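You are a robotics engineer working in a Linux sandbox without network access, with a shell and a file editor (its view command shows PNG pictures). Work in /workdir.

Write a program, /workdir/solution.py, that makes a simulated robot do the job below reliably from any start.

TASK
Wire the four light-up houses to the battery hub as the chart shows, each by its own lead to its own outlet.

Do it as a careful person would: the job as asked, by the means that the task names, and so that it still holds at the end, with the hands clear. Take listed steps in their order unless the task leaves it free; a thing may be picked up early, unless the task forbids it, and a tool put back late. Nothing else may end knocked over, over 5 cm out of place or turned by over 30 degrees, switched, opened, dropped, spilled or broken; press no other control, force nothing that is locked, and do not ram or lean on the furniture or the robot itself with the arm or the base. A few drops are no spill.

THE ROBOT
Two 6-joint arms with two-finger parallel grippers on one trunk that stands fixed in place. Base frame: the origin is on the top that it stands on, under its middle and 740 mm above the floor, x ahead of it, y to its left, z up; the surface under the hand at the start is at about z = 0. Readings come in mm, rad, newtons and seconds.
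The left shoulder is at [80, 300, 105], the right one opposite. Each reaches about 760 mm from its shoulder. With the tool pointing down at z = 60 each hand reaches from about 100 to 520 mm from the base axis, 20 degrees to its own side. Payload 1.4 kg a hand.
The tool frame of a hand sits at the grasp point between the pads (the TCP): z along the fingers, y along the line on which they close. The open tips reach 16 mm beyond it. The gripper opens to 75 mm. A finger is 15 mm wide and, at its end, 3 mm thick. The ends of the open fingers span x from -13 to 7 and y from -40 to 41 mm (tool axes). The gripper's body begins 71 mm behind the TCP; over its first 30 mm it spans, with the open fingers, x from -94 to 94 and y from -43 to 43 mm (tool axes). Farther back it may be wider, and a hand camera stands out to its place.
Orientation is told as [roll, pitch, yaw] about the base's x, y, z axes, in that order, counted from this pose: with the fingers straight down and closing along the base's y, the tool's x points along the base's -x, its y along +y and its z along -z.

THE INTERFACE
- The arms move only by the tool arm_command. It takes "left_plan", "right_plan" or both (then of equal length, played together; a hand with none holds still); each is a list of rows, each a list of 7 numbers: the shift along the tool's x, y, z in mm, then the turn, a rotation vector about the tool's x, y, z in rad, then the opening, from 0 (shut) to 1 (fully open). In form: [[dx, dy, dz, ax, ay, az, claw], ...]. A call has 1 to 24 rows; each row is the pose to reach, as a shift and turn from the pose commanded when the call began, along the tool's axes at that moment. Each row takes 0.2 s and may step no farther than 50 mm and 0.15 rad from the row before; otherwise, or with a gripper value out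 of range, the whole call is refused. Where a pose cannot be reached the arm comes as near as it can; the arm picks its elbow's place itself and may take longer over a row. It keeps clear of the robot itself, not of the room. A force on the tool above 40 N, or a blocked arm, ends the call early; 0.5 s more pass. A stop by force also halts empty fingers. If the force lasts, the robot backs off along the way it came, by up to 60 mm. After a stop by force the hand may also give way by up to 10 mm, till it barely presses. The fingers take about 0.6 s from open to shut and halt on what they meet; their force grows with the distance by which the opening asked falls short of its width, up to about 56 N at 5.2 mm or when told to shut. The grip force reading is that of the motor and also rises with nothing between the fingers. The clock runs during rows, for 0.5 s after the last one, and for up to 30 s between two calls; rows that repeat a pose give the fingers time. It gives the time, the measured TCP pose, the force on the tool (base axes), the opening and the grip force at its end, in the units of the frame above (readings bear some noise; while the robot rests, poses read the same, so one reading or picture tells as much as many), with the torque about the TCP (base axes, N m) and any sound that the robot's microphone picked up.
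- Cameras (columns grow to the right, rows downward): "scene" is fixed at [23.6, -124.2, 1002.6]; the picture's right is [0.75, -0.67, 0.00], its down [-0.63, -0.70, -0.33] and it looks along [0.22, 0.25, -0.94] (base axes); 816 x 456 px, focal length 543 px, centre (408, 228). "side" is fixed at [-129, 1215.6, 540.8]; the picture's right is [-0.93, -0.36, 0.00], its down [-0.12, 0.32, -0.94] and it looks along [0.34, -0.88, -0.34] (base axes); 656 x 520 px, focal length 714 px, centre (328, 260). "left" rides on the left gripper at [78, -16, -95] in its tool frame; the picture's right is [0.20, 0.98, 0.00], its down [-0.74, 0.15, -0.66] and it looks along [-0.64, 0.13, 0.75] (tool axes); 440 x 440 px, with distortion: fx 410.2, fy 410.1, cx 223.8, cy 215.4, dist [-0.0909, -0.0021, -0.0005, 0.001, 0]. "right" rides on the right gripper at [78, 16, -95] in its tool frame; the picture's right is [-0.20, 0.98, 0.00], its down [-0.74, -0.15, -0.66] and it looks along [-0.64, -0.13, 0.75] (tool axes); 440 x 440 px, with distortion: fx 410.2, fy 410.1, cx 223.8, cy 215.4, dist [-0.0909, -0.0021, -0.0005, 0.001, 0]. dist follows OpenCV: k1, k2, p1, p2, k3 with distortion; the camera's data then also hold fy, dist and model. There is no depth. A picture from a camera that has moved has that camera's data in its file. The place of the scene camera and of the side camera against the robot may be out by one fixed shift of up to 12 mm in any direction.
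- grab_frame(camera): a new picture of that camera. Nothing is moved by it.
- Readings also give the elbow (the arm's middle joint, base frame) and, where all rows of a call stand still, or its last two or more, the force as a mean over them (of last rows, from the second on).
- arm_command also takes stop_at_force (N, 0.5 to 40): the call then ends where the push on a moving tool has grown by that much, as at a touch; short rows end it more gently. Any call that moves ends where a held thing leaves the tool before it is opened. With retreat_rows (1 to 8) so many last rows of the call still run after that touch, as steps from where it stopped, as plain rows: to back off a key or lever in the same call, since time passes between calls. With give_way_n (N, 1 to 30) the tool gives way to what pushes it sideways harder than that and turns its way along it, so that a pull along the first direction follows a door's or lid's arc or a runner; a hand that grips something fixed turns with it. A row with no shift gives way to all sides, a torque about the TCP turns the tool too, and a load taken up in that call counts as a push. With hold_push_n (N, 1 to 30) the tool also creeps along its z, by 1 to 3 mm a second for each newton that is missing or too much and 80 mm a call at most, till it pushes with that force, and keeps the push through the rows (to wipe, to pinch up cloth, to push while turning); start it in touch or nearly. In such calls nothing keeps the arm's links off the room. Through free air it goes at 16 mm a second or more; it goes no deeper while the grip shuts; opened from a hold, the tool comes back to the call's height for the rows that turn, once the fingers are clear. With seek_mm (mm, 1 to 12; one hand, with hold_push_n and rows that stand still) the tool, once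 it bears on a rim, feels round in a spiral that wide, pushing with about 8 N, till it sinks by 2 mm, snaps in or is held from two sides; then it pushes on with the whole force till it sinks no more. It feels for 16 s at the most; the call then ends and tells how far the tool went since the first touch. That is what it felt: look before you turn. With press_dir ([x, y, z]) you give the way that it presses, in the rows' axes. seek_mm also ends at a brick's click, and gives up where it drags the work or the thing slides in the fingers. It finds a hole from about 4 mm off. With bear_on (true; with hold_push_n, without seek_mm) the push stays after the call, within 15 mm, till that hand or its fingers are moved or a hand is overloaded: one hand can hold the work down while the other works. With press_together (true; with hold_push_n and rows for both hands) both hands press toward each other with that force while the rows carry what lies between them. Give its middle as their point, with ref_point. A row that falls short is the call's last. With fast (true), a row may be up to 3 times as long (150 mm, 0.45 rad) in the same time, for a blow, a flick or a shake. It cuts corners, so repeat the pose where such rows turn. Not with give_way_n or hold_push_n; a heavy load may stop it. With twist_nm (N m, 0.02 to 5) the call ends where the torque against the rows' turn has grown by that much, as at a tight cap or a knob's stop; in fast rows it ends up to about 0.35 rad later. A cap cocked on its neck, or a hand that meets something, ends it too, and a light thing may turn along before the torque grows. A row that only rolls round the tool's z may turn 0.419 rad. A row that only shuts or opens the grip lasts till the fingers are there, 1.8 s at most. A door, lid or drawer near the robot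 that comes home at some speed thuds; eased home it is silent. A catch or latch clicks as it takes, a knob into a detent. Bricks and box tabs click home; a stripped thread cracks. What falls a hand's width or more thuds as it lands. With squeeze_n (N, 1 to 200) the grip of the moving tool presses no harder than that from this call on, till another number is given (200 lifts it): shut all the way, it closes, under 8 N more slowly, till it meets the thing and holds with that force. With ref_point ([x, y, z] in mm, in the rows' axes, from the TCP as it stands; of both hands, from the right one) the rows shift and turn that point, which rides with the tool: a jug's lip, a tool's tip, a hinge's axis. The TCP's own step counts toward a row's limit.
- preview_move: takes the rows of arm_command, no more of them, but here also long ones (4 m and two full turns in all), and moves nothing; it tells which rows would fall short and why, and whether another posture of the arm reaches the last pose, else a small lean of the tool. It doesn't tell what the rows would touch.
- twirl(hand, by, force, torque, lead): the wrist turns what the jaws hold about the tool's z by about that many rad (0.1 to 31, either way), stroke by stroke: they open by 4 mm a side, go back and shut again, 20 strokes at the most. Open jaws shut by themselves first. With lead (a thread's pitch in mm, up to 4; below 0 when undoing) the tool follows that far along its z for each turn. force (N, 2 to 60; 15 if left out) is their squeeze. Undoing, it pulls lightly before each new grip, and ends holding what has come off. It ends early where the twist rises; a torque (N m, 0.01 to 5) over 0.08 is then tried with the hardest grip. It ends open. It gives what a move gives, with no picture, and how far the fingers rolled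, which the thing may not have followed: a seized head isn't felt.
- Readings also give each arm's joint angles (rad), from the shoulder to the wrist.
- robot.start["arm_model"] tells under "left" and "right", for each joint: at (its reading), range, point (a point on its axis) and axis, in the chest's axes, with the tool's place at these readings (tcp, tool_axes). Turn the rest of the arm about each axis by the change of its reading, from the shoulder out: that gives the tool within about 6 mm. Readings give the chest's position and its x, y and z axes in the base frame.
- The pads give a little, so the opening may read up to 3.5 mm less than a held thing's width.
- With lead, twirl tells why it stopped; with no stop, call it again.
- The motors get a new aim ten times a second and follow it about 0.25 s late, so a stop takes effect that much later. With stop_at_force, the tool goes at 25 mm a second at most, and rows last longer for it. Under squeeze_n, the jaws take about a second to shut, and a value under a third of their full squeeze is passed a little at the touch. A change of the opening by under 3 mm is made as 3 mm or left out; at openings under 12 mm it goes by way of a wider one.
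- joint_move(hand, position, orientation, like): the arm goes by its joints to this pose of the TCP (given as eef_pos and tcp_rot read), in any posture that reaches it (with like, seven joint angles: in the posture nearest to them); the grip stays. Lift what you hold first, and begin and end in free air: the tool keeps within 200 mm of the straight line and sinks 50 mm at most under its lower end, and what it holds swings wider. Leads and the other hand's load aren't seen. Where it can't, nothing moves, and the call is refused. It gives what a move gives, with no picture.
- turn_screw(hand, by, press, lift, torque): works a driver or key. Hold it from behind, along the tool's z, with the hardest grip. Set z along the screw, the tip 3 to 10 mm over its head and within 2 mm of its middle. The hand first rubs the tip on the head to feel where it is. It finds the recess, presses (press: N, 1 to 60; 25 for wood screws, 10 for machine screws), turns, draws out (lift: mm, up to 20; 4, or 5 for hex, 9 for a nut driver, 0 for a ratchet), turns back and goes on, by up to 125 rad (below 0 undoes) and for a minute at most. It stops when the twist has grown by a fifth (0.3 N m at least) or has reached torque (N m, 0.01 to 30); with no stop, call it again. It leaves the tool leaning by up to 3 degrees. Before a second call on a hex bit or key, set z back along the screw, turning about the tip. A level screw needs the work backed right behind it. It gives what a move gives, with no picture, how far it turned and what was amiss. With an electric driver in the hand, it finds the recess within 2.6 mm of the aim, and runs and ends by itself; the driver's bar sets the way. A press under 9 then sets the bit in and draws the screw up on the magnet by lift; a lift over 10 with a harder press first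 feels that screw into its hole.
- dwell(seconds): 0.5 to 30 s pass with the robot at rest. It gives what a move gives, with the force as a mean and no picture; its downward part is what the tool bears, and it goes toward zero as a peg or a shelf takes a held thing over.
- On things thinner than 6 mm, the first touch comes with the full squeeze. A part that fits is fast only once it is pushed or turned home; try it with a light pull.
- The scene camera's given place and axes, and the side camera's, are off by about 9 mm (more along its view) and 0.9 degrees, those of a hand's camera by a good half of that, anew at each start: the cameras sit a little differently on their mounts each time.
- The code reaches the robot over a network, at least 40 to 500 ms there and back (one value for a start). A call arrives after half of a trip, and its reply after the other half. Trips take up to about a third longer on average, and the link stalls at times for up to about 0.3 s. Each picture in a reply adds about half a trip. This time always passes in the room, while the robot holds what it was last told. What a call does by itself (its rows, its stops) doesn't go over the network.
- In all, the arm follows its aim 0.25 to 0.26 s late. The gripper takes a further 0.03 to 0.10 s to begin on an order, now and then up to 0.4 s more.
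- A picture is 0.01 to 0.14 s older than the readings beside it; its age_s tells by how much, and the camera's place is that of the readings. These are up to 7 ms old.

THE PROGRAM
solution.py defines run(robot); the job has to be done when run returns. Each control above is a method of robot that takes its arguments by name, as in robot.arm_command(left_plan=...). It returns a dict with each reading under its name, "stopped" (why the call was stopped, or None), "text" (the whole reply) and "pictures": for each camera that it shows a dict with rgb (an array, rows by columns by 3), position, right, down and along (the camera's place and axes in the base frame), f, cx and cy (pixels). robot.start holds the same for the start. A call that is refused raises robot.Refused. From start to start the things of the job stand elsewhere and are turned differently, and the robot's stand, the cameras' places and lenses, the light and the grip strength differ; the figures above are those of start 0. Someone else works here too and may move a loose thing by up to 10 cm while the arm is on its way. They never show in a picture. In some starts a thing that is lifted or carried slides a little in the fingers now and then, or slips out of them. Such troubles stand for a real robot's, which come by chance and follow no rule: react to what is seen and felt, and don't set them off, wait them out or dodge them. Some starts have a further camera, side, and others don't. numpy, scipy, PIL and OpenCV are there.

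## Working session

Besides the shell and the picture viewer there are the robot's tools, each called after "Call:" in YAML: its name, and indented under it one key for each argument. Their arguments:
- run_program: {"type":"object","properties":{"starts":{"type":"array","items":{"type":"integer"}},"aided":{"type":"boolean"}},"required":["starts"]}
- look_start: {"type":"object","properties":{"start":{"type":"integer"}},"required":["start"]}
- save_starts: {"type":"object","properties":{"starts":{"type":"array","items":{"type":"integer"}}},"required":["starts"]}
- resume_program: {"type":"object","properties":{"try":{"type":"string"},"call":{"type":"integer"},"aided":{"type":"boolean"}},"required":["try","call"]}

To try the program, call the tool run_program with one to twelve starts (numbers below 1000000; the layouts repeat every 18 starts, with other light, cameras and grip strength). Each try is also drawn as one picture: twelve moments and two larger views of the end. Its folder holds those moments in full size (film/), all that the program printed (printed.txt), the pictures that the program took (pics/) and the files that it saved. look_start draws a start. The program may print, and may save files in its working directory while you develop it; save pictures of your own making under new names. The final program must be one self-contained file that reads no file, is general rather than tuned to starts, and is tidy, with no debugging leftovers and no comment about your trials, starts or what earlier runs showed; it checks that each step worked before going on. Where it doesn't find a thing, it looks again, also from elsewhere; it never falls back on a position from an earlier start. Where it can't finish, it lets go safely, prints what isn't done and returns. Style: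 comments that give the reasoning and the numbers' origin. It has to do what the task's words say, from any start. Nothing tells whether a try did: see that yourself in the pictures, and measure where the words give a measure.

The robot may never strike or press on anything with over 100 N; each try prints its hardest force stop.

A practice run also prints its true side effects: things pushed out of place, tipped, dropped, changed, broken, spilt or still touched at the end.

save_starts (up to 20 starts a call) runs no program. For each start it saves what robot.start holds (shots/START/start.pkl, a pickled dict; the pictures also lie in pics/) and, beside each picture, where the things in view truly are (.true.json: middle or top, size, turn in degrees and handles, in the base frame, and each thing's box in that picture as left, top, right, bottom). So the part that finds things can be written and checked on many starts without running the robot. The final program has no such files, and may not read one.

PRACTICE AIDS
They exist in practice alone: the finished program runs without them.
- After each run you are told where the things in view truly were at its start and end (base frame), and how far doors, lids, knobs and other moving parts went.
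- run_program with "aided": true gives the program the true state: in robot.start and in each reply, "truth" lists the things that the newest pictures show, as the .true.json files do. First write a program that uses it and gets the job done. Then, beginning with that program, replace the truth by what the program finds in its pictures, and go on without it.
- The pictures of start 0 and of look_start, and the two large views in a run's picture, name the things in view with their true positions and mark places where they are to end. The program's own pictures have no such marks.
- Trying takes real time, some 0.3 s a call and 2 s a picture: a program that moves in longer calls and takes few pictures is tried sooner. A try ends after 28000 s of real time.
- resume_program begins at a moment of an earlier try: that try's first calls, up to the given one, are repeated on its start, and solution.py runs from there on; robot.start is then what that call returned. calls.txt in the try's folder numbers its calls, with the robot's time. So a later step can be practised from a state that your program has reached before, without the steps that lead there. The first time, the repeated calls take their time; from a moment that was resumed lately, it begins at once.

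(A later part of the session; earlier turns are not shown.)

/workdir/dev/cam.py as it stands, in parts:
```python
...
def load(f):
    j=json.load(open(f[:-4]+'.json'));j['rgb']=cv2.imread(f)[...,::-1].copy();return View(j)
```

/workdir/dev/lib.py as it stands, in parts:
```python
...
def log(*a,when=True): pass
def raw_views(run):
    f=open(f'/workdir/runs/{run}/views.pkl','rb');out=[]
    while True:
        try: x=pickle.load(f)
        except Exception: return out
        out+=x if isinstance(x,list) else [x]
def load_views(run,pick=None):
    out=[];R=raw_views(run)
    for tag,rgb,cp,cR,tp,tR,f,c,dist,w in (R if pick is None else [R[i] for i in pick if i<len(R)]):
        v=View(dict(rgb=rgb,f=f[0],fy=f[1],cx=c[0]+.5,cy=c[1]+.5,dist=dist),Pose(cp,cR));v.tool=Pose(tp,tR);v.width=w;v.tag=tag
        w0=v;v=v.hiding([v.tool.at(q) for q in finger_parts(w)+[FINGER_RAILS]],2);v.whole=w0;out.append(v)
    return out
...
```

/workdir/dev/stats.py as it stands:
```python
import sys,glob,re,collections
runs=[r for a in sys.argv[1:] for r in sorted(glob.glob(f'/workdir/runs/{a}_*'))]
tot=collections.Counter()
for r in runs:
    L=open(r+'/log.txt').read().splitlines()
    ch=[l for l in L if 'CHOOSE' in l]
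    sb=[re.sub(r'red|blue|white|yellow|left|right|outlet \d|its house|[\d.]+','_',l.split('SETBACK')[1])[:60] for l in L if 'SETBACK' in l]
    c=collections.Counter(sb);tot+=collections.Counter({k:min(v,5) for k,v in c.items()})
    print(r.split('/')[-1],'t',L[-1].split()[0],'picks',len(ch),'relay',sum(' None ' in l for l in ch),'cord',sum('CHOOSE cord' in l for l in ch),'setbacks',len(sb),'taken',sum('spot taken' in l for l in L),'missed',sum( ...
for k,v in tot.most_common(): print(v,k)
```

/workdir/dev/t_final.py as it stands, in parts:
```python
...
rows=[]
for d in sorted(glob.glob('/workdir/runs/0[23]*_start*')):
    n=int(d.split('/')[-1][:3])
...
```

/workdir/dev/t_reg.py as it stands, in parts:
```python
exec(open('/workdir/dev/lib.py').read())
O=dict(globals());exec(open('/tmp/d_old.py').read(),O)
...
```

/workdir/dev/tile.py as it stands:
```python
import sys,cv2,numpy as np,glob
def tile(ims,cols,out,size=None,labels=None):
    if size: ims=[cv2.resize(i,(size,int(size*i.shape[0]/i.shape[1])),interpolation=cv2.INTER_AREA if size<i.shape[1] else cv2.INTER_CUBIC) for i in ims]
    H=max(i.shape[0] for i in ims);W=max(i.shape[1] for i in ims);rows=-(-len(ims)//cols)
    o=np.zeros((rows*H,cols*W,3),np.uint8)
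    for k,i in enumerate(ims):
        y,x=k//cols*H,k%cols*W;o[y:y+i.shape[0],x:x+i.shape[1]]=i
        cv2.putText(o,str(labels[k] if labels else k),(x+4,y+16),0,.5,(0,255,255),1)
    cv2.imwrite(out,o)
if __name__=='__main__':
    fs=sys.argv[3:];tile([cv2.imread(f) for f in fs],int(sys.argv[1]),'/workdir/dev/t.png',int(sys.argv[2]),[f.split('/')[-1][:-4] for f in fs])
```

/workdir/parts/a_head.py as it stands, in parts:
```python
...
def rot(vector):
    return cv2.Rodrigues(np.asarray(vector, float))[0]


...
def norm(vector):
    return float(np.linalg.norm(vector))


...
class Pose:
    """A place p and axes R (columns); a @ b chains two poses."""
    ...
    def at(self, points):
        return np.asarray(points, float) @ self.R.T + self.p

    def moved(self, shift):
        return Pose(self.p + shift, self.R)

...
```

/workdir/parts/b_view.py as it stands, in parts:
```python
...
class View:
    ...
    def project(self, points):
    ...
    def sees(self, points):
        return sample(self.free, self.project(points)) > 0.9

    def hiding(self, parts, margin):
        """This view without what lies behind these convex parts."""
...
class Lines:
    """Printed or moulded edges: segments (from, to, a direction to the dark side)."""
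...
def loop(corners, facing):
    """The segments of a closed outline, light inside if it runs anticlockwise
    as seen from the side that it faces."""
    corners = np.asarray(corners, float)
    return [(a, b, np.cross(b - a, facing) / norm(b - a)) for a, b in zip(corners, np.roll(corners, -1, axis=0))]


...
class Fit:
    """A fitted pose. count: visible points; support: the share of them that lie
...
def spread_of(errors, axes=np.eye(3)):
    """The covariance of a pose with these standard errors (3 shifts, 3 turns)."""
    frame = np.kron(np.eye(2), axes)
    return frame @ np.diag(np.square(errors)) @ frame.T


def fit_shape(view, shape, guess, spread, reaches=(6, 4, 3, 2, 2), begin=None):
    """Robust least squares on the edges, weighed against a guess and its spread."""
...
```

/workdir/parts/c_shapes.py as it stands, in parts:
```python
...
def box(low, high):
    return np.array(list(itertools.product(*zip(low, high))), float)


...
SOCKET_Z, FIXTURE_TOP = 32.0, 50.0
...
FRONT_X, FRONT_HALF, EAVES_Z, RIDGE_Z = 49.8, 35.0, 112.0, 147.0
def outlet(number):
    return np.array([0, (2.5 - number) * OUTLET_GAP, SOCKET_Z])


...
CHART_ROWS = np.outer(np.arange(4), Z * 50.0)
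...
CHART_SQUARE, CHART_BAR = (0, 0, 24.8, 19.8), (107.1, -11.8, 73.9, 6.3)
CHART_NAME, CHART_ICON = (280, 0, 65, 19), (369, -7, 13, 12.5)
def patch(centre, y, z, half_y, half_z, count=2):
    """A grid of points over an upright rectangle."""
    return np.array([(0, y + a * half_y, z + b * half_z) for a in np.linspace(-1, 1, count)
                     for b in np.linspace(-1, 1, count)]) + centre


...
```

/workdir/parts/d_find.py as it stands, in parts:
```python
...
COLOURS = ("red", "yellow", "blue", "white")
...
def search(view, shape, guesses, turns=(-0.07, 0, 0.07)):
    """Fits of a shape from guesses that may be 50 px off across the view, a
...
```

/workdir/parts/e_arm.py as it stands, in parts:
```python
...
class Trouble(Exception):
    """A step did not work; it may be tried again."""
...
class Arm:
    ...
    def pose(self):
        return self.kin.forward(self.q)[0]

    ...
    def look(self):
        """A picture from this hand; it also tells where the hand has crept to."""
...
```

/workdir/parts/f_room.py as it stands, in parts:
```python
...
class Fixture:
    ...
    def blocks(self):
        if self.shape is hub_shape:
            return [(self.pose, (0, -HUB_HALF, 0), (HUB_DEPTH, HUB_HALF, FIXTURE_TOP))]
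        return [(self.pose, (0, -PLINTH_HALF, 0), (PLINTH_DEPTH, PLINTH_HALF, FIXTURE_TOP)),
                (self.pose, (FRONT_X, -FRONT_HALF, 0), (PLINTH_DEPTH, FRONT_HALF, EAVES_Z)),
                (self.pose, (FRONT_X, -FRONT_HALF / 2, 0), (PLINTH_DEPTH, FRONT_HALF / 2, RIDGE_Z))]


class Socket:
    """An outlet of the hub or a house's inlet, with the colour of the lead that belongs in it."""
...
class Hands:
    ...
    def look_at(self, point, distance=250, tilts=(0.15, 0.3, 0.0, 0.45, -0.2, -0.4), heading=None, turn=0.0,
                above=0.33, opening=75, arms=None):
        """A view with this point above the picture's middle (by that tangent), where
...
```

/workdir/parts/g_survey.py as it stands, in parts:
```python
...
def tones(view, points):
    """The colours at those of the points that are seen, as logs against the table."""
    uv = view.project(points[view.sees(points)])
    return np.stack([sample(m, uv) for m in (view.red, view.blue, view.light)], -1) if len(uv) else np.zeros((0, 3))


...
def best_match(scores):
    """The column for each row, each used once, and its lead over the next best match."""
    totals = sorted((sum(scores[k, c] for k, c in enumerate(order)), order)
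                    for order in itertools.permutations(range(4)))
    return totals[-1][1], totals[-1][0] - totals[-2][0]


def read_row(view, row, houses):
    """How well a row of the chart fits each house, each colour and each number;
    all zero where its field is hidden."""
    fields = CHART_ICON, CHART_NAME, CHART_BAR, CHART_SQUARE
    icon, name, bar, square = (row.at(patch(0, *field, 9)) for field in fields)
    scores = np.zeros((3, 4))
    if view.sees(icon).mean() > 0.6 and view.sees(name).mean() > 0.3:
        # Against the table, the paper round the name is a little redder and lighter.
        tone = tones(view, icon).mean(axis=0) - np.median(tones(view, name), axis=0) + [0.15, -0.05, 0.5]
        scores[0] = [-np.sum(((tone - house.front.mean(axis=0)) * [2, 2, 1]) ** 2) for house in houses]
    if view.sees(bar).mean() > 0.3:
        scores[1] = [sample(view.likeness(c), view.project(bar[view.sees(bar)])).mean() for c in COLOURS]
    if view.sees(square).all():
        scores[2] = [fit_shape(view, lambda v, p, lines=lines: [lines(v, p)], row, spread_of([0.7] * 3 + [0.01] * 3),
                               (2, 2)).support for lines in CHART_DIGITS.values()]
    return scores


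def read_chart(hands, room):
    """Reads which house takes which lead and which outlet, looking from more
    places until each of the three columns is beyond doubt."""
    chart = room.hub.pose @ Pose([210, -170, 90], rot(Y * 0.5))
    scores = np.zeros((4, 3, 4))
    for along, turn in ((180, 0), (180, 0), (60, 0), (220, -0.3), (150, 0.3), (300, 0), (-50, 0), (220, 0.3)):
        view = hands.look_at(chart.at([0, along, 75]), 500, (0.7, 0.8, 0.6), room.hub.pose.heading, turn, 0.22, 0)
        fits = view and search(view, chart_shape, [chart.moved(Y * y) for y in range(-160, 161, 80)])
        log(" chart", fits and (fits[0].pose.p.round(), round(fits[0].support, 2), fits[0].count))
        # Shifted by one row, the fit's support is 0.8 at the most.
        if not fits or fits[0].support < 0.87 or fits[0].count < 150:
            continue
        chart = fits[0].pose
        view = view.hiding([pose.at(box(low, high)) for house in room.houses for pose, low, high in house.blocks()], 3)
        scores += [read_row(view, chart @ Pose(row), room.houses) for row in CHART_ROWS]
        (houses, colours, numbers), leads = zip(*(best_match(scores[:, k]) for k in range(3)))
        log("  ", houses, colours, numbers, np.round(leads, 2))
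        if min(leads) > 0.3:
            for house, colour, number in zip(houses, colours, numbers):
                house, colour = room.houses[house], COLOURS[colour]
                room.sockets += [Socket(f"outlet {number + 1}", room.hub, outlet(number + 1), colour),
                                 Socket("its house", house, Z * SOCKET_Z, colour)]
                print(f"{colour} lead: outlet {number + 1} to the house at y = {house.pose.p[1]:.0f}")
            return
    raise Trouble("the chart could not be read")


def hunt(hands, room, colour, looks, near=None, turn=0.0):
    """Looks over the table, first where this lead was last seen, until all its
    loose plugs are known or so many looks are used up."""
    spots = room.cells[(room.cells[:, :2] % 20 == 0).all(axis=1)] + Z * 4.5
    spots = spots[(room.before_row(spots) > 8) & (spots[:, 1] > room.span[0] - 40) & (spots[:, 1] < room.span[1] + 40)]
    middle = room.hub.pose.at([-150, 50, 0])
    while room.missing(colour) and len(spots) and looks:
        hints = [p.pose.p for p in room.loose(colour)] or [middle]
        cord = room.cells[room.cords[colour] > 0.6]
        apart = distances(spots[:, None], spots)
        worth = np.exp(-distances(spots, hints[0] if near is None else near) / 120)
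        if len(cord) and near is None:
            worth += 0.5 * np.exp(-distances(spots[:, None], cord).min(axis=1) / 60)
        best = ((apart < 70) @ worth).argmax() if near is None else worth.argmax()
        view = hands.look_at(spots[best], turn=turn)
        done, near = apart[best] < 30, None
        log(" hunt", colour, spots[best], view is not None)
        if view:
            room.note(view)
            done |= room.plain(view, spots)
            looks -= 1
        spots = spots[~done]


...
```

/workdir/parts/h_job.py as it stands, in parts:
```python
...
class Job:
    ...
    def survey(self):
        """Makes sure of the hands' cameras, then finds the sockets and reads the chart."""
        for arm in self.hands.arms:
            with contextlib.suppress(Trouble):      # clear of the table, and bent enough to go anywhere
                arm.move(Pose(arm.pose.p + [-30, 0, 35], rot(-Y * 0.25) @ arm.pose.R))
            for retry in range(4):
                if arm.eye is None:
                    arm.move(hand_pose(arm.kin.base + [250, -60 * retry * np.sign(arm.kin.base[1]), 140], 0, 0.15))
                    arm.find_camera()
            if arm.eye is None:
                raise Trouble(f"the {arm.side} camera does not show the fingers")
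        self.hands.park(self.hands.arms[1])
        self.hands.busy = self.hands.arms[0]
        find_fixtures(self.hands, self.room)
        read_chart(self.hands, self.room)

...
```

```bash
cd /workdir && cat > dev/t_pair.py <<'E'
import glob,re,sys
n=0
for r in sorted(glob.glob('/workdir/runs/0*')):
    try: t=open(r+'/printed.txt').read()
    except Exception: continue
    m={c:(int(o),int(y)) for c,o,y in re.findall(r'(\w+) lead: outlet (\d) to the house at y = (-?\d+)',t)}
    if len(m)<4: continue
    n+=1
    ok=[m[c][0] for c in('blue','red','white','yellow')]==[2,4,3,1] and m['blue'][1]<m['red'][1]<m['white'][1]<m['yellow'][1]
    if not ok: print('WRONG',r,m)
print(n,'runs checked')
E
python3 dev/t_pair.py; grep -h " chart " runs/0[2-3]*/log.txt | sed 's/.*chart//' | awk -F'[],[]' '{print int($4/10)*10}' | sort -n | uniq -c; grep -n "def search" -A32 parts/d_find.py; grep -n "def look_at" -A40 parts/f_room.py
```

```text
WRONG /workdir/runs/038_start82 {'blue': (2, -213), 'red': (4, 401), 'white': (3, 198), 'yellow': (1, 300)}
93 runs checked
      1 40
      2 60
     97 70
     10 80
24:def search(view, shape, guesses, turns=(-0.07, 0, 0.07)):
25-    """Fits of a shape from guesses that may be 50 px off across the view, a
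26-    tenth along it, and turned; one for each place, the best first."""
27-    tries = []
28-    for guess, nearer, turn in itertools.product(guesses, (-0.07, 0, 0.07), turns):
29-        pose = Pose(guess.p + nearer * (view.pose.p - guess.p), rot(Z * turn) @ guess.R)
30-        score, shift = slide(view, shape, pose, 50)
31-        tries.append((score, pose.moved(view.pose.R[:, :2] @ shift / view.scale(pose.p))))
32-    fits, begun = [], []
33-    for score, pose in sorted(tries, key=lambda t: -t[0]):
34-        spot = view.project(pose.p)
35-        if score > 0.15 and len(begun) < 9 and sum(norm(spot - other) < 25 for other in begun) < 3:
36-            begun.append(spot)
37-            fits.append(fit_shape(view, shape, pose, spread_of([20, 20, 20, 0.06, 0.06, 0.1]), (10, 8, 6, 4, 3, 2, 2)))
38-    fits.sort(key=lambda fit: -fit.support * min(fit.count, 150))
39-    return [fit for k, fit in enumerate(fits) if all(norm(fit.pose.p - f.pose.p) > 50 for f in fits[:k])]
40-
41-
42-def plug_score(view, colour, pose, shifts):
43-    """For each shift in pixels, how well the colour fills a plug at this pose:
44-    1 if it lies all inside the outline and along the cord, and nowhere round."""
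45-    like, step = view.likeness(colour), 1.5 * view.scale(pose.p)
46-    body, boot, _ = plug_shape(colour)(view, pose)
47-    points, normal = (np.concatenate([body[k], boot[k]]) for k in (0, 1))
48-    uv = view.project(pose.at(points))
49-    ends = view.project(pose.at(np.outer([-20, -24, -28, -32, 20, 24, 28, 32], X)))
50-    inside = np.vstack([uv - step * normal, np.repeat(ends[:4], 2, axis=0)]) + shifts[:, None]
51-    outside = np.vstack([uv + step * normal, np.repeat(ends[4:], 2, axis=0)]) + shifts[:, None]
52-    seen = sample(view.free, inside) * sample(view.free, outside)
53-    # What is hidden counts as a poor match.
54-    return (seen * (sample(like, inside) - sample(like, outside)) + 0.25 * (1 - seen)).mean(axis=1)
55-
56-
326:    def look_at(self, point, distance=250, tilts=(0.15, 0.3, 0.0, 0.45, -0.2, -0.4), heading=None, turn=0.0,
327-                above=0.33, opening=75, arms=None):
328-        """A view with this point above the picture's middle (by that tangent), where
329-        the fingers don't hide it; along the heading if there is one, else along the arm."""
330-        options, asides = [], np.arange(-6, 7) / 4 if heading is None else np.arange(-3, 4) / 4
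331-        for arm, (rank, tilt), aside, farther in itertools.product(
332-                arms or self.arms, enumerate(tilts), asides, (0, -40, 80)):
333-            axes = hand_pose(point, turn + aside + (arm.kin.bearing(point) if heading is None else heading), tilt).R
334-            ray = arm.eye.R @ [0, -above, 1] / np.hypot(above, 1)
335-            pose = Pose(point - axes @ (arm.eye.p + (distance + farther) * ray), axes)
336-            cost = 0.4 * rank + abs(aside) * (1 if heading is None else 3) + 1.2 * (arm is not self.busy)
337-            options.append((cost + abs(farther) / 10, arm, pose))
338-        clearances, vain = {arm: self.clearance(arm, opening) for arm in self.arms}, 0
339-        for _, arm, pose in cheapest_first(options):
340-            if clearances[arm](pose) > 10 and arm.kin.solve(pose)[1] > 0.05 and self.way(arm, pose, opening):
341-                try:
342-                    self.travel(arm, pose, opening)
343-                    return arm.look()
344-                except Trouble as trouble:
345-                    print("setback on the way to a look:", trouble)
346-                    log("SETBACK in look", trouble)
347-                    vain += 1
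348-                    if vain == 3:
349-                        break
350-        return None
```

```bash
cd /workdir && cat > dev/t_chart0.py <<'E'
exec(open('/workdir/dev/lib.py').read())
import re
out=[]
def head_views(run,n):
    f=open(f'/workdir/runs/{run}/views.pkl','rb');o=[]
    while len(o)<n: o.append(pickle.load(f))
    return o
for r in sorted(glob.glob('/workdir/runs/0[23]*')):
    run=r.split('/')[-1]
    if not os.path.exists(r+'/log.txt') or run[:3]<'025': continue
    L=open(r+'/log.txt').read().splitlines()
    ch=[(int(re.search(r' v(\d+)',l)[1]),l) for l in L if ' chart ' in l]
    if not ch: continue
    R=head_views(run,ch[-1][0]+1)
    raw_views=lambda run,R=R:R
    fronts={}
    for l in L:
        if ' row ' in l and "'hou'" in l:
            v=load_views(run,[int(re.search(r' v(\d+)',l)[1])])[0]
            for p in re.findall(r"'hou', \[([^\]]*)\]",l):
                p=np.array([float(x) for x in p.split(',')])
                f=max((search(v,house_shape,[Pose(p)],(0,)) or [Fit(Pose(p))]),key=lambda f:f.support*f.count)
                if f.support<.7: continue
                k=[k for k in fronts if abs(k-p[1])<45];k=k[0] if k else p[1]
                fronts[k]=np.vstack([fronts.get(k,np.zeros((0,3))),tones(v,f.pose.at(patch(X*FRONT_X,0,84,30,28,15)))])
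    fx=[l for l in L if ' fixtures ' in l][0]
    P=[np.array([float(x) for x in p.split(',')]) for p in re.findall(r'\[+(\d+,\s*-?\d+,\s*-?\d+)\]',fx)]
    out.append(dict(run=run,fronts=[fronts[k] for k in sorted(fronts)],fix=P,views=[R[i] for i,_ in ch],logs=[l for _,l in ch]))
    print(run,len(fronts),len(ch),flush=True)
pickle.dump(out,open('/workdir/dev/chart.pkl','wb'))
E
time python3 dev/t_chart0.py | awk '{printf "%s:%s:%s ",$1,$2,$3}'
```

```text
025_start26:4:1 025_start27:4:1 025_start29:4:1 025_start31:4:1 025_start33:4:1 025_start38:4:1 026_start1:4:2 026_start14:4:1 026_start16:4:1 026_start17:4:1 026_start27:4:1 026_start5:4:1 027_start10:4:3 027_start12:4:1 027_start14:4:2 027_start16:4:1 027_start17:4:1 027_start27:4:1 027_start3:4:3 027_start4:4:1 027_start6:4:1 027_start7:4:1 028_start14:4:2 028_start16:4:1 028_start39:4:3 028_start40:4:1 028_start41:4:1 028_start42:4:1 028_start43:4:1 028_start44:4:1 030_start40:4:1 030_start45:4:1 030_start46:4:1 030_start47:4:1 030_start48:4:1 030_start49:4:1 030_start50:4:1 030_start51:4:1 031_start52:4:2 031_start53:4:3 031_start54:4:1 031_start55:4:2 031_start56:4:1 031_start57:4:3 031_start58:4:1 031_start59:4:1 031_start60:4:1 031_start61:4:1 031_start62:4:1 031_start63:4:1 032_start56:4:1 032_start59:4:1 032_start64:4:3 032_start65:4:1 032_start66:4:1 032_start67:4:1 032_start68:4:1 032_start69:4:1 033_start70:4:1 033_start71:4:3 033_start72:4:1 033_start73:4:4 033_start74:4:1 033_start75:4:3 033_start76:4:1 033_start77:4:1 033_start78:4:1 033_start79:4:1 038_start80:4:1 038_start81:4:1 038_start82:4:3 038_start83:4:1 038_start84:4:1 038_start85:4:1 038_start86:4:2 038_start87:4:1 038_start88:4:1 038_start89:4:1 038_start90:4:1 038_start91:4:4 
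real	1m1.271s
user	0m58.207s
sys	0m1.560s
```

```bash
cd /workdir && python3 - <<'E'
import sys;sys.path.insert(0,'/workdir/dev');from ed import ed
ed('c',('CHART_LINES = [Lines(','CHART_DIGITS ='),'''CHART_LINES = [Lines([s for field in (CHART_SQUARE, CHART_BAR) for s in loop(patch(row, *field)[[0, 2, 3, 1]], -X)],
                     gap=6) for row in CHART_ROWS]
''','''"""The dark squares with the outlets' numbers and the bars in the leads' colours."""''','''"""Row by row, the dark square with the outlet's number and the bar in the lead's colour."""''')
E
sed -n 180,192p parts/c_shapes.py
cat > dev/t_chart1.py <<'E'
exec(open('/workdir/dev/lib.py').read())
D=pickle.load(open('/workdir/dev/chart.pkl','rb'))
class H: pass
res=[]
for d in D:
    raw_views=lambda run:d['views']
    houses=[]
    for f in d['fronts']: h=H();h.front=f;houses.append(h)
    chart=Pose(d['fix'][-1])@Pose([210,-170,90],rot(Y*.5))
    for v in load_views(''):
        fits=search(v,chart_shape,[chart.moved(Y*y) for y in range(-160,161,80)])
        F=[fit_shape(v,chart_shape,fits[0].pose@Pose(Z*50*k),spread_of([10]*3+[.05]*3),(6,4,3,2,2)) for k in (0,-1,1)]
        k=int(np.argmax([f.support*f.count for f in F]));fit=F[k];chart=fit.pose
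        seen=[v.sees(chart.at(patch(r,*CHART_BAR,9))).mean() for r in CHART_ROWS]
        S=np.array([read_row(v,chart@Pose(r),houses) for r in CHART_ROWS])
        res.append((d['run'],S,fit.shares,seen))
        s=np.sort([f.support*f.count for f in F])
        print(d['run'],k,chart.p.round(),round(s[1]/s[2],2),np.array([fit.shares.get(j,0) for j in range(4)]),np.array(seen),flush=True)
pickle.dump(res,open('/workdir/dev/chart1.pkl','wb'))
E
time python3 dev/t_chart1.py > dev/t.txt; wc -l dev/t.txt; awk '$2!=0' dev/t.txt; head -5 dev/t.txt; python3 - <<'E'
import pickle,numpy as np
np.set_printoptions(suppress=True,precision=2,linewidth=170)
R=pickle.load(open('/workdir/dev/chart1.pkl','rb'))
sh=np.array([[r[2].get(j,0) for j in range(4)] for r in R]);se=np.array([r[3] for r in R])
print('shares min',sh.min(0),'seen min',se.min(0), np.sort(se.min(1))[:12], np.sort(sh.min(1))[:12])
# houses sorted by y: plaid,snow,striped,music ; rows bottom up: plaid,snow,striped,music
for col,truth in ((0,[0,1,2,3]),(1,[2,0,3,1]),(2,[1,3,2,0])):
    print('column',col)
    for row in range(4):
        A=np.array([r[1][row,col] for r in R]);A=A[abs(A).sum(1)>0]
        t=A[:,truth[row]];o=np.delete(A,truth[row],1).max(1)
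        print(row,len(A),'true',np.percentile(t,[0,5,50,100]),'other',np.percentile(o,[0,50,95,100]),'margin',np.percentile(t-o,[0,5,50]))
E
```

```text
    return np.array([(0, y + a * half_y, z + b * half_z) for a in np.linspace(-1, 1, count)
                     for b in np.linspace(-1, 1, count)]) + centre


CHART_LINES = [Lines([s for field in (CHART_SQUARE, CHART_BAR) for s in loop(patch(row, *field)[[0, 2, 3, 1]], -X)],
                     gap=6) for row in CHART_ROWS]
CHART_DIGITS = {n: Lines(digit_edges(n, Z * -16.3, Z * 33)) for n in DIGITS}


def chart_shape(view, pose):
    """Row by row, the dark square with the outlet's number and the bar in the lead's colour."""
    return [lines(view, pose) for lines in CHART_LINES]
110 dev/t.txt
025_start26 0 [ 609. -184.   70.] 0.85 [0.97 0.98 0.98 0.98] [1. 1. 1. 1.]
025_start27 0 [ 621. -206.   79.] 0.83 [0.98 0.98 0.98 0.99] [1.   1.   1.   0.95]
025_start29 0 [ 629. -136.   75.] 0.84 [0.98 0.98 0.98 0.98] [1. 1. 1. 1.]
025_start31 0 [ 632. -202.   71.] 0.86 [0.98 0.98 0.98 0.98] [1. 1. 1. 1.]
025_start33 0 [ 628. -220.   70.] 0.85 [0.98 0.98 0.98 0.98] [1. 1. 1. 1.]
shares min [0.82 0.97 0.92 0.96] seen min [0.53 1.   0.78 0.64] [0.53 0.56 0.57 0.63 0.63 0.64 0.67 0.67 0.67 0.7  0.72 0.77] [0.82 0.82 0.82 0.82 0.87 0.88 0.9  0.9  0.95 0.95 0.95 0.96]
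column 0
0 95 true [-0.82 -0.27 -0.14 -0.  ] other [-1.67 -1.2  -0.93 -0.88] margin [0.68 0.72 1.06]
1 95 true [-0.31 -0.3  -0.2  -0.08] other [-1.   -0.77 -0.71 -0.64] margin [0.36 0.44 0.58]
2 95 true [-0.6  -0.58 -0.41 -0.26] other [-1.29 -1.1  -0.84 -0.8 ] margin [0.3  0.38 0.66]
3 77 true [-0.27 -0.23 -0.17 -0.02] other [-0.79 -0.42 -0.35 -0.32] margin [0.11 0.14 0.26]
column 1
0 110 true [0.55 0.57 0.62 0.75] other [0.15 0.27 0.31 0.32] margin [0.22 0.26 0.35]
1 110 true [0.58 0.6  0.64 0.67] other [0.21 0.26 0.29 0.3 ] margin [0.29 0.31 0.38]
2 110 true [1. 1. 1. 1.] other [0. 0. 0. 0.] margin [1. 1. 1.]
3 110 true [0.5  0.53 0.61 0.72] other [0.08 0.2  0.25 0.27] margin [0.24 0.28 0.41]
column 2
0 92 true [0.47 1.   1.   1.  ] other [0.39 0.61 0.65 0.67] margin [0.08 0.33 0.39]
1 107 true [0.98 0.98 1.   1.  ] other [0.28 0.32 0.37 0.4 ] margin [0.6  0.62 0.67]
2 93 true [0.96 1.   1.   1.  ] other [0.58 0.66 0.73 0.74] margin [0.25 0.27 0.34]
3 53 true [1. 1. 1. 1.] other [0.5  0.54 0.56 0.57] margin [0.43 0.44 0.46]
real	0m49.315s
user	0m49.250s
sys	0m0.247s
```

```bash
cd /workdir && python3 - <<'E'
import sys;sys.path.insert(0,'/workdir/dev');from ed import ed
ed('g',('def read_chart(hands, room):','def hunt('),'''def find_chart(view, guess):
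    """The chart's pose in this view, if any, and whether all four rows show there. The rows are
    alike, so a fit may be off by one; it then has a row that is hidden or lies on no edges."""
    fits = search(view, chart_shape, [guess.moved(Y * y) for y in range(-160, 161, 80)])
    if not fits:
        return None, False
    fit = max((fit_shape(view, chart_shape, fits[0].pose @ Pose(k * CHART_ROWS[1]), spread_of([10] * 3 + [0.05] * 3))
               for k in (0, -1, 1)), key=lambda f: f.support * f.count)
    log(" chart", fit.pose.p.round(), round(fit.support, 2), fit.count, fit.shares)
    if fit.support < 0.8 or fit.count < 100:
        return None, False
    return fit.pose, all(fit.shares.get(k, 0) > 0.7 and view.sees(fit.pose.at(patch(row, *CHART_BAR, 9))).mean() > 0.4
                         for k, row in enumerate(CHART_ROWS))


def read_chart(hands, room):
    """Reads which house takes which lead and which outlet, looking from more
    places until each of the three columns is beyond doubt."""
    chart = room.hub.pose @ Pose([210, -170, 90], rot(Y * 0.5))
    scores, readings = np.zeros((4, 3, 4)), []
    for along, turn in ((180, 0), (200, 0), (60, 0), (220, -0.3), (150, 0.3), (300, 0), (-50, 0), (220, 0.3)) * 2:
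        view = hands.look_at(chart.at([0, along, 75]), 500, (0.7, 0.8, 0.6), room.hub.pose.heading, turn, 0.22, 0)
        pose, whole = find_chart(view, chart) if view else (None, False)
        chart = pose or chart
        if not whole:
            continue
        view = view.hiding([pose.at(box(low, high)) for house in room.houses for pose, low, high in house.blocks()], 3)
        scores += [read_row(view, chart @ Pose(row), room.houses) for row in CHART_ROWS]
        reading, leads = zip(*(best_match(scores[:, k]) for k in range(3)))
        log("  ", reading, np.round(leads, 2))
        # A wrong reading would spoil the whole job, so it has to stand a second look.
        if min(leads) > 0.3 and reading in readings[-1:]:
            for house, colour, number in zip(*reading):
                house, colour = room.houses[house], COLOURS[colour]
                room.sockets += [Socket(f"outlet {number + 1}", room.hub, outlet(number + 1), colour),
                                 Socket("its house", house, Z * SOCKET_Z, colour)]
                print(f"{colour} lead: outlet {number + 1} to the house at y = {house.pose.p[1]:.0f}")
            return
        readings.append(reading)
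    raise Trouble("the chart could not be read")


''',
'''    fields = CHART_ICON, CHART_NAME, CHART_BAR, CHART_SQUARE
    icon, name, bar, square = (row.at(patch(0, *field, 9)) for field in fields)
''','''    fields = CHART_ICON, CHART_NAME, np.multiply(CHART_BAR, [1, 1, 0.9, 0.4]), CHART_SQUARE     # inside the bar's rim
    icon, name, bar, square = (row.at(patch(0, *field, 9)) for field in fields)
''')
E
cat > dev/t_chart2.py <<'E'
exec(open('/workdir/dev/lib.py').read())
D=pickle.load(open('/workdir/dev/chart.pkl','rb'))
class H: pass
rng=np.random.default_rng(int(sys.argv[1]));import collections
C=collections.Counter();res=[]
for d in D:
    raw_views=lambda run:d['views']
    houses=[]
    for f in d['fronts']: h=H();h.front=f;houses.append(h)
    chart=Pose(d['fix'][-1])@Pose([210,-170,90],rot(Y*.5))
    for v0 in load_views(''):
        true,w=find_chart(v0,chart);C['plain',true is not None,w]+=1
        res.append((d['run'],np.array([read_row(v0,true@Pose(r),houses) for r in CHART_ROWS])))
        for rep in range(3):
            v=copy.copy(v0);v.free=v0.free.copy();v.slopes=None
            # hide a random half plane through the chart
            c=v.project(true.at([0,rng.uniform(-30,380),rng.uniform(-40,190)]));a=rng.choice([0,np.pi/2,np.pi,-np.pi/2,np.pi/2,-np.pi/2])+rng.normal()*.2
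            g=np.moveaxis(np.mgrid[:440,:440][::-1],0,-1)
            v.free[(g-c)@[np.cos(a),np.sin(a)]>0]=0
            p,w=find_chart(v,true.moved(rng.normal(size=3)*[15,50,25]))
            if not w: C['cut',p is not None,w]+=1;continue
            S=np.array([read_row(v,p@Pose(r),houses) for r in CHART_ROWS]);rd,ld=zip(*(best_match(S[:,k]) for k in range(3)))
            bad=[k for k in range(3) if ld[k]>.3 and rd[k]!=((0,1,2,3),(2,0,3,1),(1,3,2,0))[k]]
            C['cut whole',norm(p.at([0,100,0])-true.at([0,100,0]))<25,tuple(bad)]+=1
            if bad: print(d['run'],rd,np.round(ld,2),(p.p-true.p).round())
print(C)
for col,truth in ((0,[0,1,2,3]),(1,[2,0,3,1]),(2,[1,3,2,0])):
    for row in range(4):
        A=np.array([r[1][row,col] for r in res]);A=A[abs(A).sum(1)>0]
        t=A[:,truth[row]];o=np.delete(A,truth[row],1).max(1)
        print(col,row,len(A),'true',np.percentile(t,[0,5,50,100]),'margin',np.percentile(t-o,[0,5,50]))
E
time python3 dev/t_chart2.py 0
```

```text
Counter({('cut', False, False): 155, ('plain', True, True): 110, ('cut', True, False): 90, ('cut whole', True, ()): 85})
0 0 95 true [-0.81 -0.27 -0.14 -0.  ] margin [0.68 0.72 1.06]
0 1 95 true [-0.31 -0.3  -0.2  -0.08] margin [0.36 0.44 0.58]
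0 2 95 true [-0.6  -0.58 -0.41 -0.26] margin [0.3  0.38 0.66]
0 3 77 true [-0.27 -0.23 -0.17 -0.02] margin [0.11 0.14 0.26]
1 0 110 true [0.97 1.   1.   1.  ] margin [0.96 1.   1.  ]
1 1 110 true [1. 1. 1. 1.] margin [1. 1. 1.]
1 2 110 true [1. 1. 1. 1.] margin [1. 1. 1.]
1 3 110 true [0.99 1.   1.   1.  ] margin [0.99 1.   1.  ]
2 0 92 true [0.47 1.   1.   1.  ] margin [0.08 0.33 0.39]
2 1 107 true [0.98 0.98 1.   1.  ] margin [0.6  0.62 0.67]
2 2 93 true [0.96 1.   1.   1.  ] margin [0.25 0.27 0.34]
2 3 53 true [1. 1. 1. 1.] margin [0.43 0.44 0.46]
real	2m33.903s
user	2m33.813s
sys	0m0.280s
```

```bash
cd /workdir && python3 dev/stats.py 033 032 | cut -c1-110 | head -20; grep -n -B22 -A8 "held up" runs/038_start84/log.txt | cut -c1-190
```

```text
033_start70 t 1480 picks 36 relay 12 cord 4 setbacks 19 taken 0 missed 1 hang 1 all eight plugs are home
033_start71 t 1066 picks 22 relay 6 cord 2 setbacks 7 taken 0 missed 0 hang 0 all eight plugs are home
033_start72 t 1493 picks 37 relay 20 cord 3 setbacks 18 taken 0 missed 0 hang 5 all eight plugs are home
033_start73 t 2073 picks 46 relay 15 cord 6 setbacks 24 taken 0 missed 1 hang 7 all eight plugs are home
033_start74 t 967 picks 19 relay 7 cord 0 setbacks 5 taken 0 missed 0 hang 0 all eight plugs are home
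033_start75 t 1007 picks 20 relay 10 cord 0 setbacks 6 taken 0 missed 0 hang 0 all eight plugs are home
033_start76 t 1491 picks 41 relay 11 cord 8 setbacks 24 taken 0 missed 1 hang 0 all eight plugs are home
033_start77 t 983 picks 21 relay 9 cord 1 setbacks 6 taken 1 missed 0 hang 0 all eight plugs are home
033_start78 t 1013 picks 18 relay 8 cord 0 setbacks 4 taken 1 missed 0 hang 0 all eight plugs are home
033_start79 t 934 picks 16 relay 8 cord 0 setbacks 1 taken 0 missed 0 hang 0 all eight plugs are home
032_start56 t 1114 picks 19 relay 9 cord 0 setbacks 4 taken 0 missed 2 hang 0 all eight plugs are home
032_start59 t 970 picks 21 relay 7 cord 2 setbacks 7 taken 1 missed 0 hang 0 all eight plugs are home
032_start64 t 1573 picks 27 relay 15 cord 1 setbacks 13 taken 0 missed 3 hang 5 all eight plugs are home
032_start65 t 981 picks 19 relay 9 cord 1 setbacks 2 taken 0 missed 1 hang 2 all eight plugs are home
032_start66 t 1246 picks 20 relay 11 cord 1 setbacks 3 taken 0 missed 0 hang 0 all eight plugs are home
032_start67 t 768 picks 17 relay 7 cord 0 setbacks 4 taken 0 missed 1 hang 0 all eight plugs are home
032_start68 t 991 picks 27 relay 12 cord 3 setbacks 10 taken 0 missed 2 hang 2 all eight plugs are home
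032_start69 t 1022 picks 15 relay 5 cord 1 setbacks 2 taken 0 missed 2 hang 0 all eight plugs are home
51  the _ plug is no longer where it was
17  the _ lead lies over its own plug
393-  699 v158    tip [-6.1  1.4 -0.9] [0.  0.2 0. ]
394-  703 v159     sight [418.4   2.3   0.7] [-0.1  0.3  0.8] 1.0 156
395-  703 v159    tip [3.6 -0.3  0.3] [0.1  0.3 -0.8]
396-  708 v159    pushed 30
397-  708 v160     sight [416.8   0.9   0.4] [-0.2  0.6  0.6] 1.0 155
398-  708 v160    tip [9.4 -0.3  0.2] [-0.   0.1 -0.7]
399-  713 v161     sight [414.4  -2.    1.8] [-0.3  0.7  0.4] 1.0 182
400-  713 v161   inspect blue outlet 2 [0.2 -0.1  0.2] [0.7  0.  -0.2] support 1.0 91 inside 1.0
401-  713 v161 CHOOSE blue [140. 153.   7] -114 left tilt 0.5 turned False lean 0 open 34 None 4.8
402-  723 v161   travel left 2 legs to [149. 174.  62] miss [1.4  1.2 -0.9]
403-  723 v162    note blue [[140,154, 8], -107, 0.94, 71)]
404-  726 v163      fit [140.4 155.3   9.8] -108 0.96 75
405-  726 v163    down 19 0 miss [1.5 1.  3.1] [0.4  0.2 -0.8]
406-  728 v164      fit [140.2 155.6  10. ] -108 0.94 76
407-  728 v164    down 0 0 miss [1.8 2.8 1.8] [0.4 -0.2 -0.3]
408-  730 v165      fit [141.5 155.4  10.2] -108 0.94 77
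409-  730 v165    down 0.0 0 miss [1.3 1.5 1.2] [0.2  0.  -0.3]
410-  733 v165    gentle 14.6
411-  736 v166     hold [1.6 0.1 0.6] [0.5 -0.3  0.1] w 14.3 known 0.23 best 1.0 88
412-  738 v167     hold [1.7 0.1 0.5] [0.2 -0.5  0.1] w 14.3 known 0.99 best 0.99 89
413-  738 v167   lay at [240.  -100.     7.5] 0
414-  754 v167   travel left 3 legs to [206. -100.   61] miss [1.4 -0.1  0.2]
415:  756 v168 SETBACK the left arm was held up: stopped in row 6 (left hand): the force on the tool passed its limit at 40 N (the readings are from after the stop); the commanded pose is no
416-  763 v168   travel left 1 legs to [206. -89. 133] miss [-0.9  0.6 -2.5]
417-  763 v169  hunt blue [240.  -100.     7.5] True
418-  763 v169    note blue [[236,-99, 9], -9, 1.0, 72)]
419-  763 v169 CHOOSE blue [236. -99.   9] -9 right tilt 0.5 turned False lean 0 open 34 its house 1.6
420-  770 v169   travel left 1 legs to [250. 470. 200] miss [0.8 1.1 2.3]
421-  776 v169   travel right 2 legs to [214. -95.  65] miss [-8.6  4.1  1.6]
422-  776 v170    note blue [[236,-100, 6], -10, 0.96, 70)]
423-  778 v171      fit [235.6 -100.2    6.5] -9 0.95 73
```

```bash
cd /workdir && for r in runs/038_*; do grep -h -B4 "NOTE missed" $r/log.txt | grep -v sight | sed "s/^/${r: -2} /" | cut -c1-150; done
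```

```text
80   216 v42     tip [-5.3 -0.4 -0.5] [0.2 0.  0.1]
80   220 v43     tip [-0.1 -2.1 -2.1] [-0.2  1.7 -0.5]
80   220 v43  NOTE missed [-0.1 -2.1 -2.1]
80 --
80   391 v93     tip [-4.7 -0.2  2.1] [-0.1  0.   0.1]
80   395 v94     tip [-0.4  4.5  0.2] [-0.2  0.5  0.8]
80   395 v94  NOTE missed [-0.4  4.5  0.2]
80 --
80  1103 v257    tip [-6.   0.2 -1.3] [-0.1 -0.  -0. ]
80  1107 v258    tip [0.1 3.2 0.4] [-0.3  1.5  0.7]
80  1107 v258 NOTE missed [0.1 3.2 0.4]
83   310 v62     tip [-5.5 -0.8  0.1] [-0.   0.  -0.1]
83   314 v63     tip [0.2 -3.9  1.5] [-0.1  0.5 -0.9]
83   314 v63  NOTE missed [0.2 -3.9  1.5]
83 --
83   428 v93     tip [-5.1 -0.3  0.4] [-0.   0.  -0.2]
83   432 v94     tip [-0.7 -2.4 -3.2] [-1.2  1.5  0.8]
83   432 v94  NOTE missed [-0.7 -2.4 -3.2]
83 --
83   437 v97     tip [-4.5  0.7  1.9] [0.1 -0.1 -0.1]
83   441 v98     tip [-0.4  4.4  2.9] [-0.4  1.   1.2]
83   441 v98  NOTE missed [-0.4  4.4  2.9]
84   688 v153    tip [-5.2 -0.2 -0.9] [-0.   0.1 -0. ]
84   692 v154    tip [-0.  -4.3  2.3] [0.   0.4 -0.9]
84   692 v154 NOTE missed [-0.  -4.3  2.3]
86   556 v121    tip [-6.2 -0.6 -3.3] [0.  -0.1  0.2]
86   560 v122    tip [1.7 4.1 4.3] [-0.2  0.6  0.6]
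86   560 v122 NOTE missed [1.7 4.1 4.3]
86 --
86   982 v219    tip [-5.9  0.6 -0.8] [0.2 0.2 0. ]
86   986 v220    tip [0.6 -2.9  3.1] [-0.2  0.9 -1.2]
86   986 v220 NOTE missed [0.6 -2.9  3.1]
87   721 v169    tip [-4.8  0.3 -0. ] [-0.1 -0.   0.1]
87   725 v170    tip [0.9 -3.4  0.5] [-0.   1.  -0.7]
87   725 v170 NOTE missed [0.9 -3.4  0.5]
89   369 v75     tip [-5.4 -0.9  0.2] [-0.  0. -0]
89   373 v76     tip [0.3 2.8 1.2] [-0.5  0.2  1.3]
89   373 v76  NOTE missed [0.3 2.8 1.2]
90  1898 v370    tip [-6.2  0.9 -0.2] [-0.1  0.1 -0. ]
90  1902 v371    tip [-0.8  2.5  3.9] [0.1 0.7 1. ]
90  1902 v371 NOTE missed [-0.8  2.5  3.9]
```

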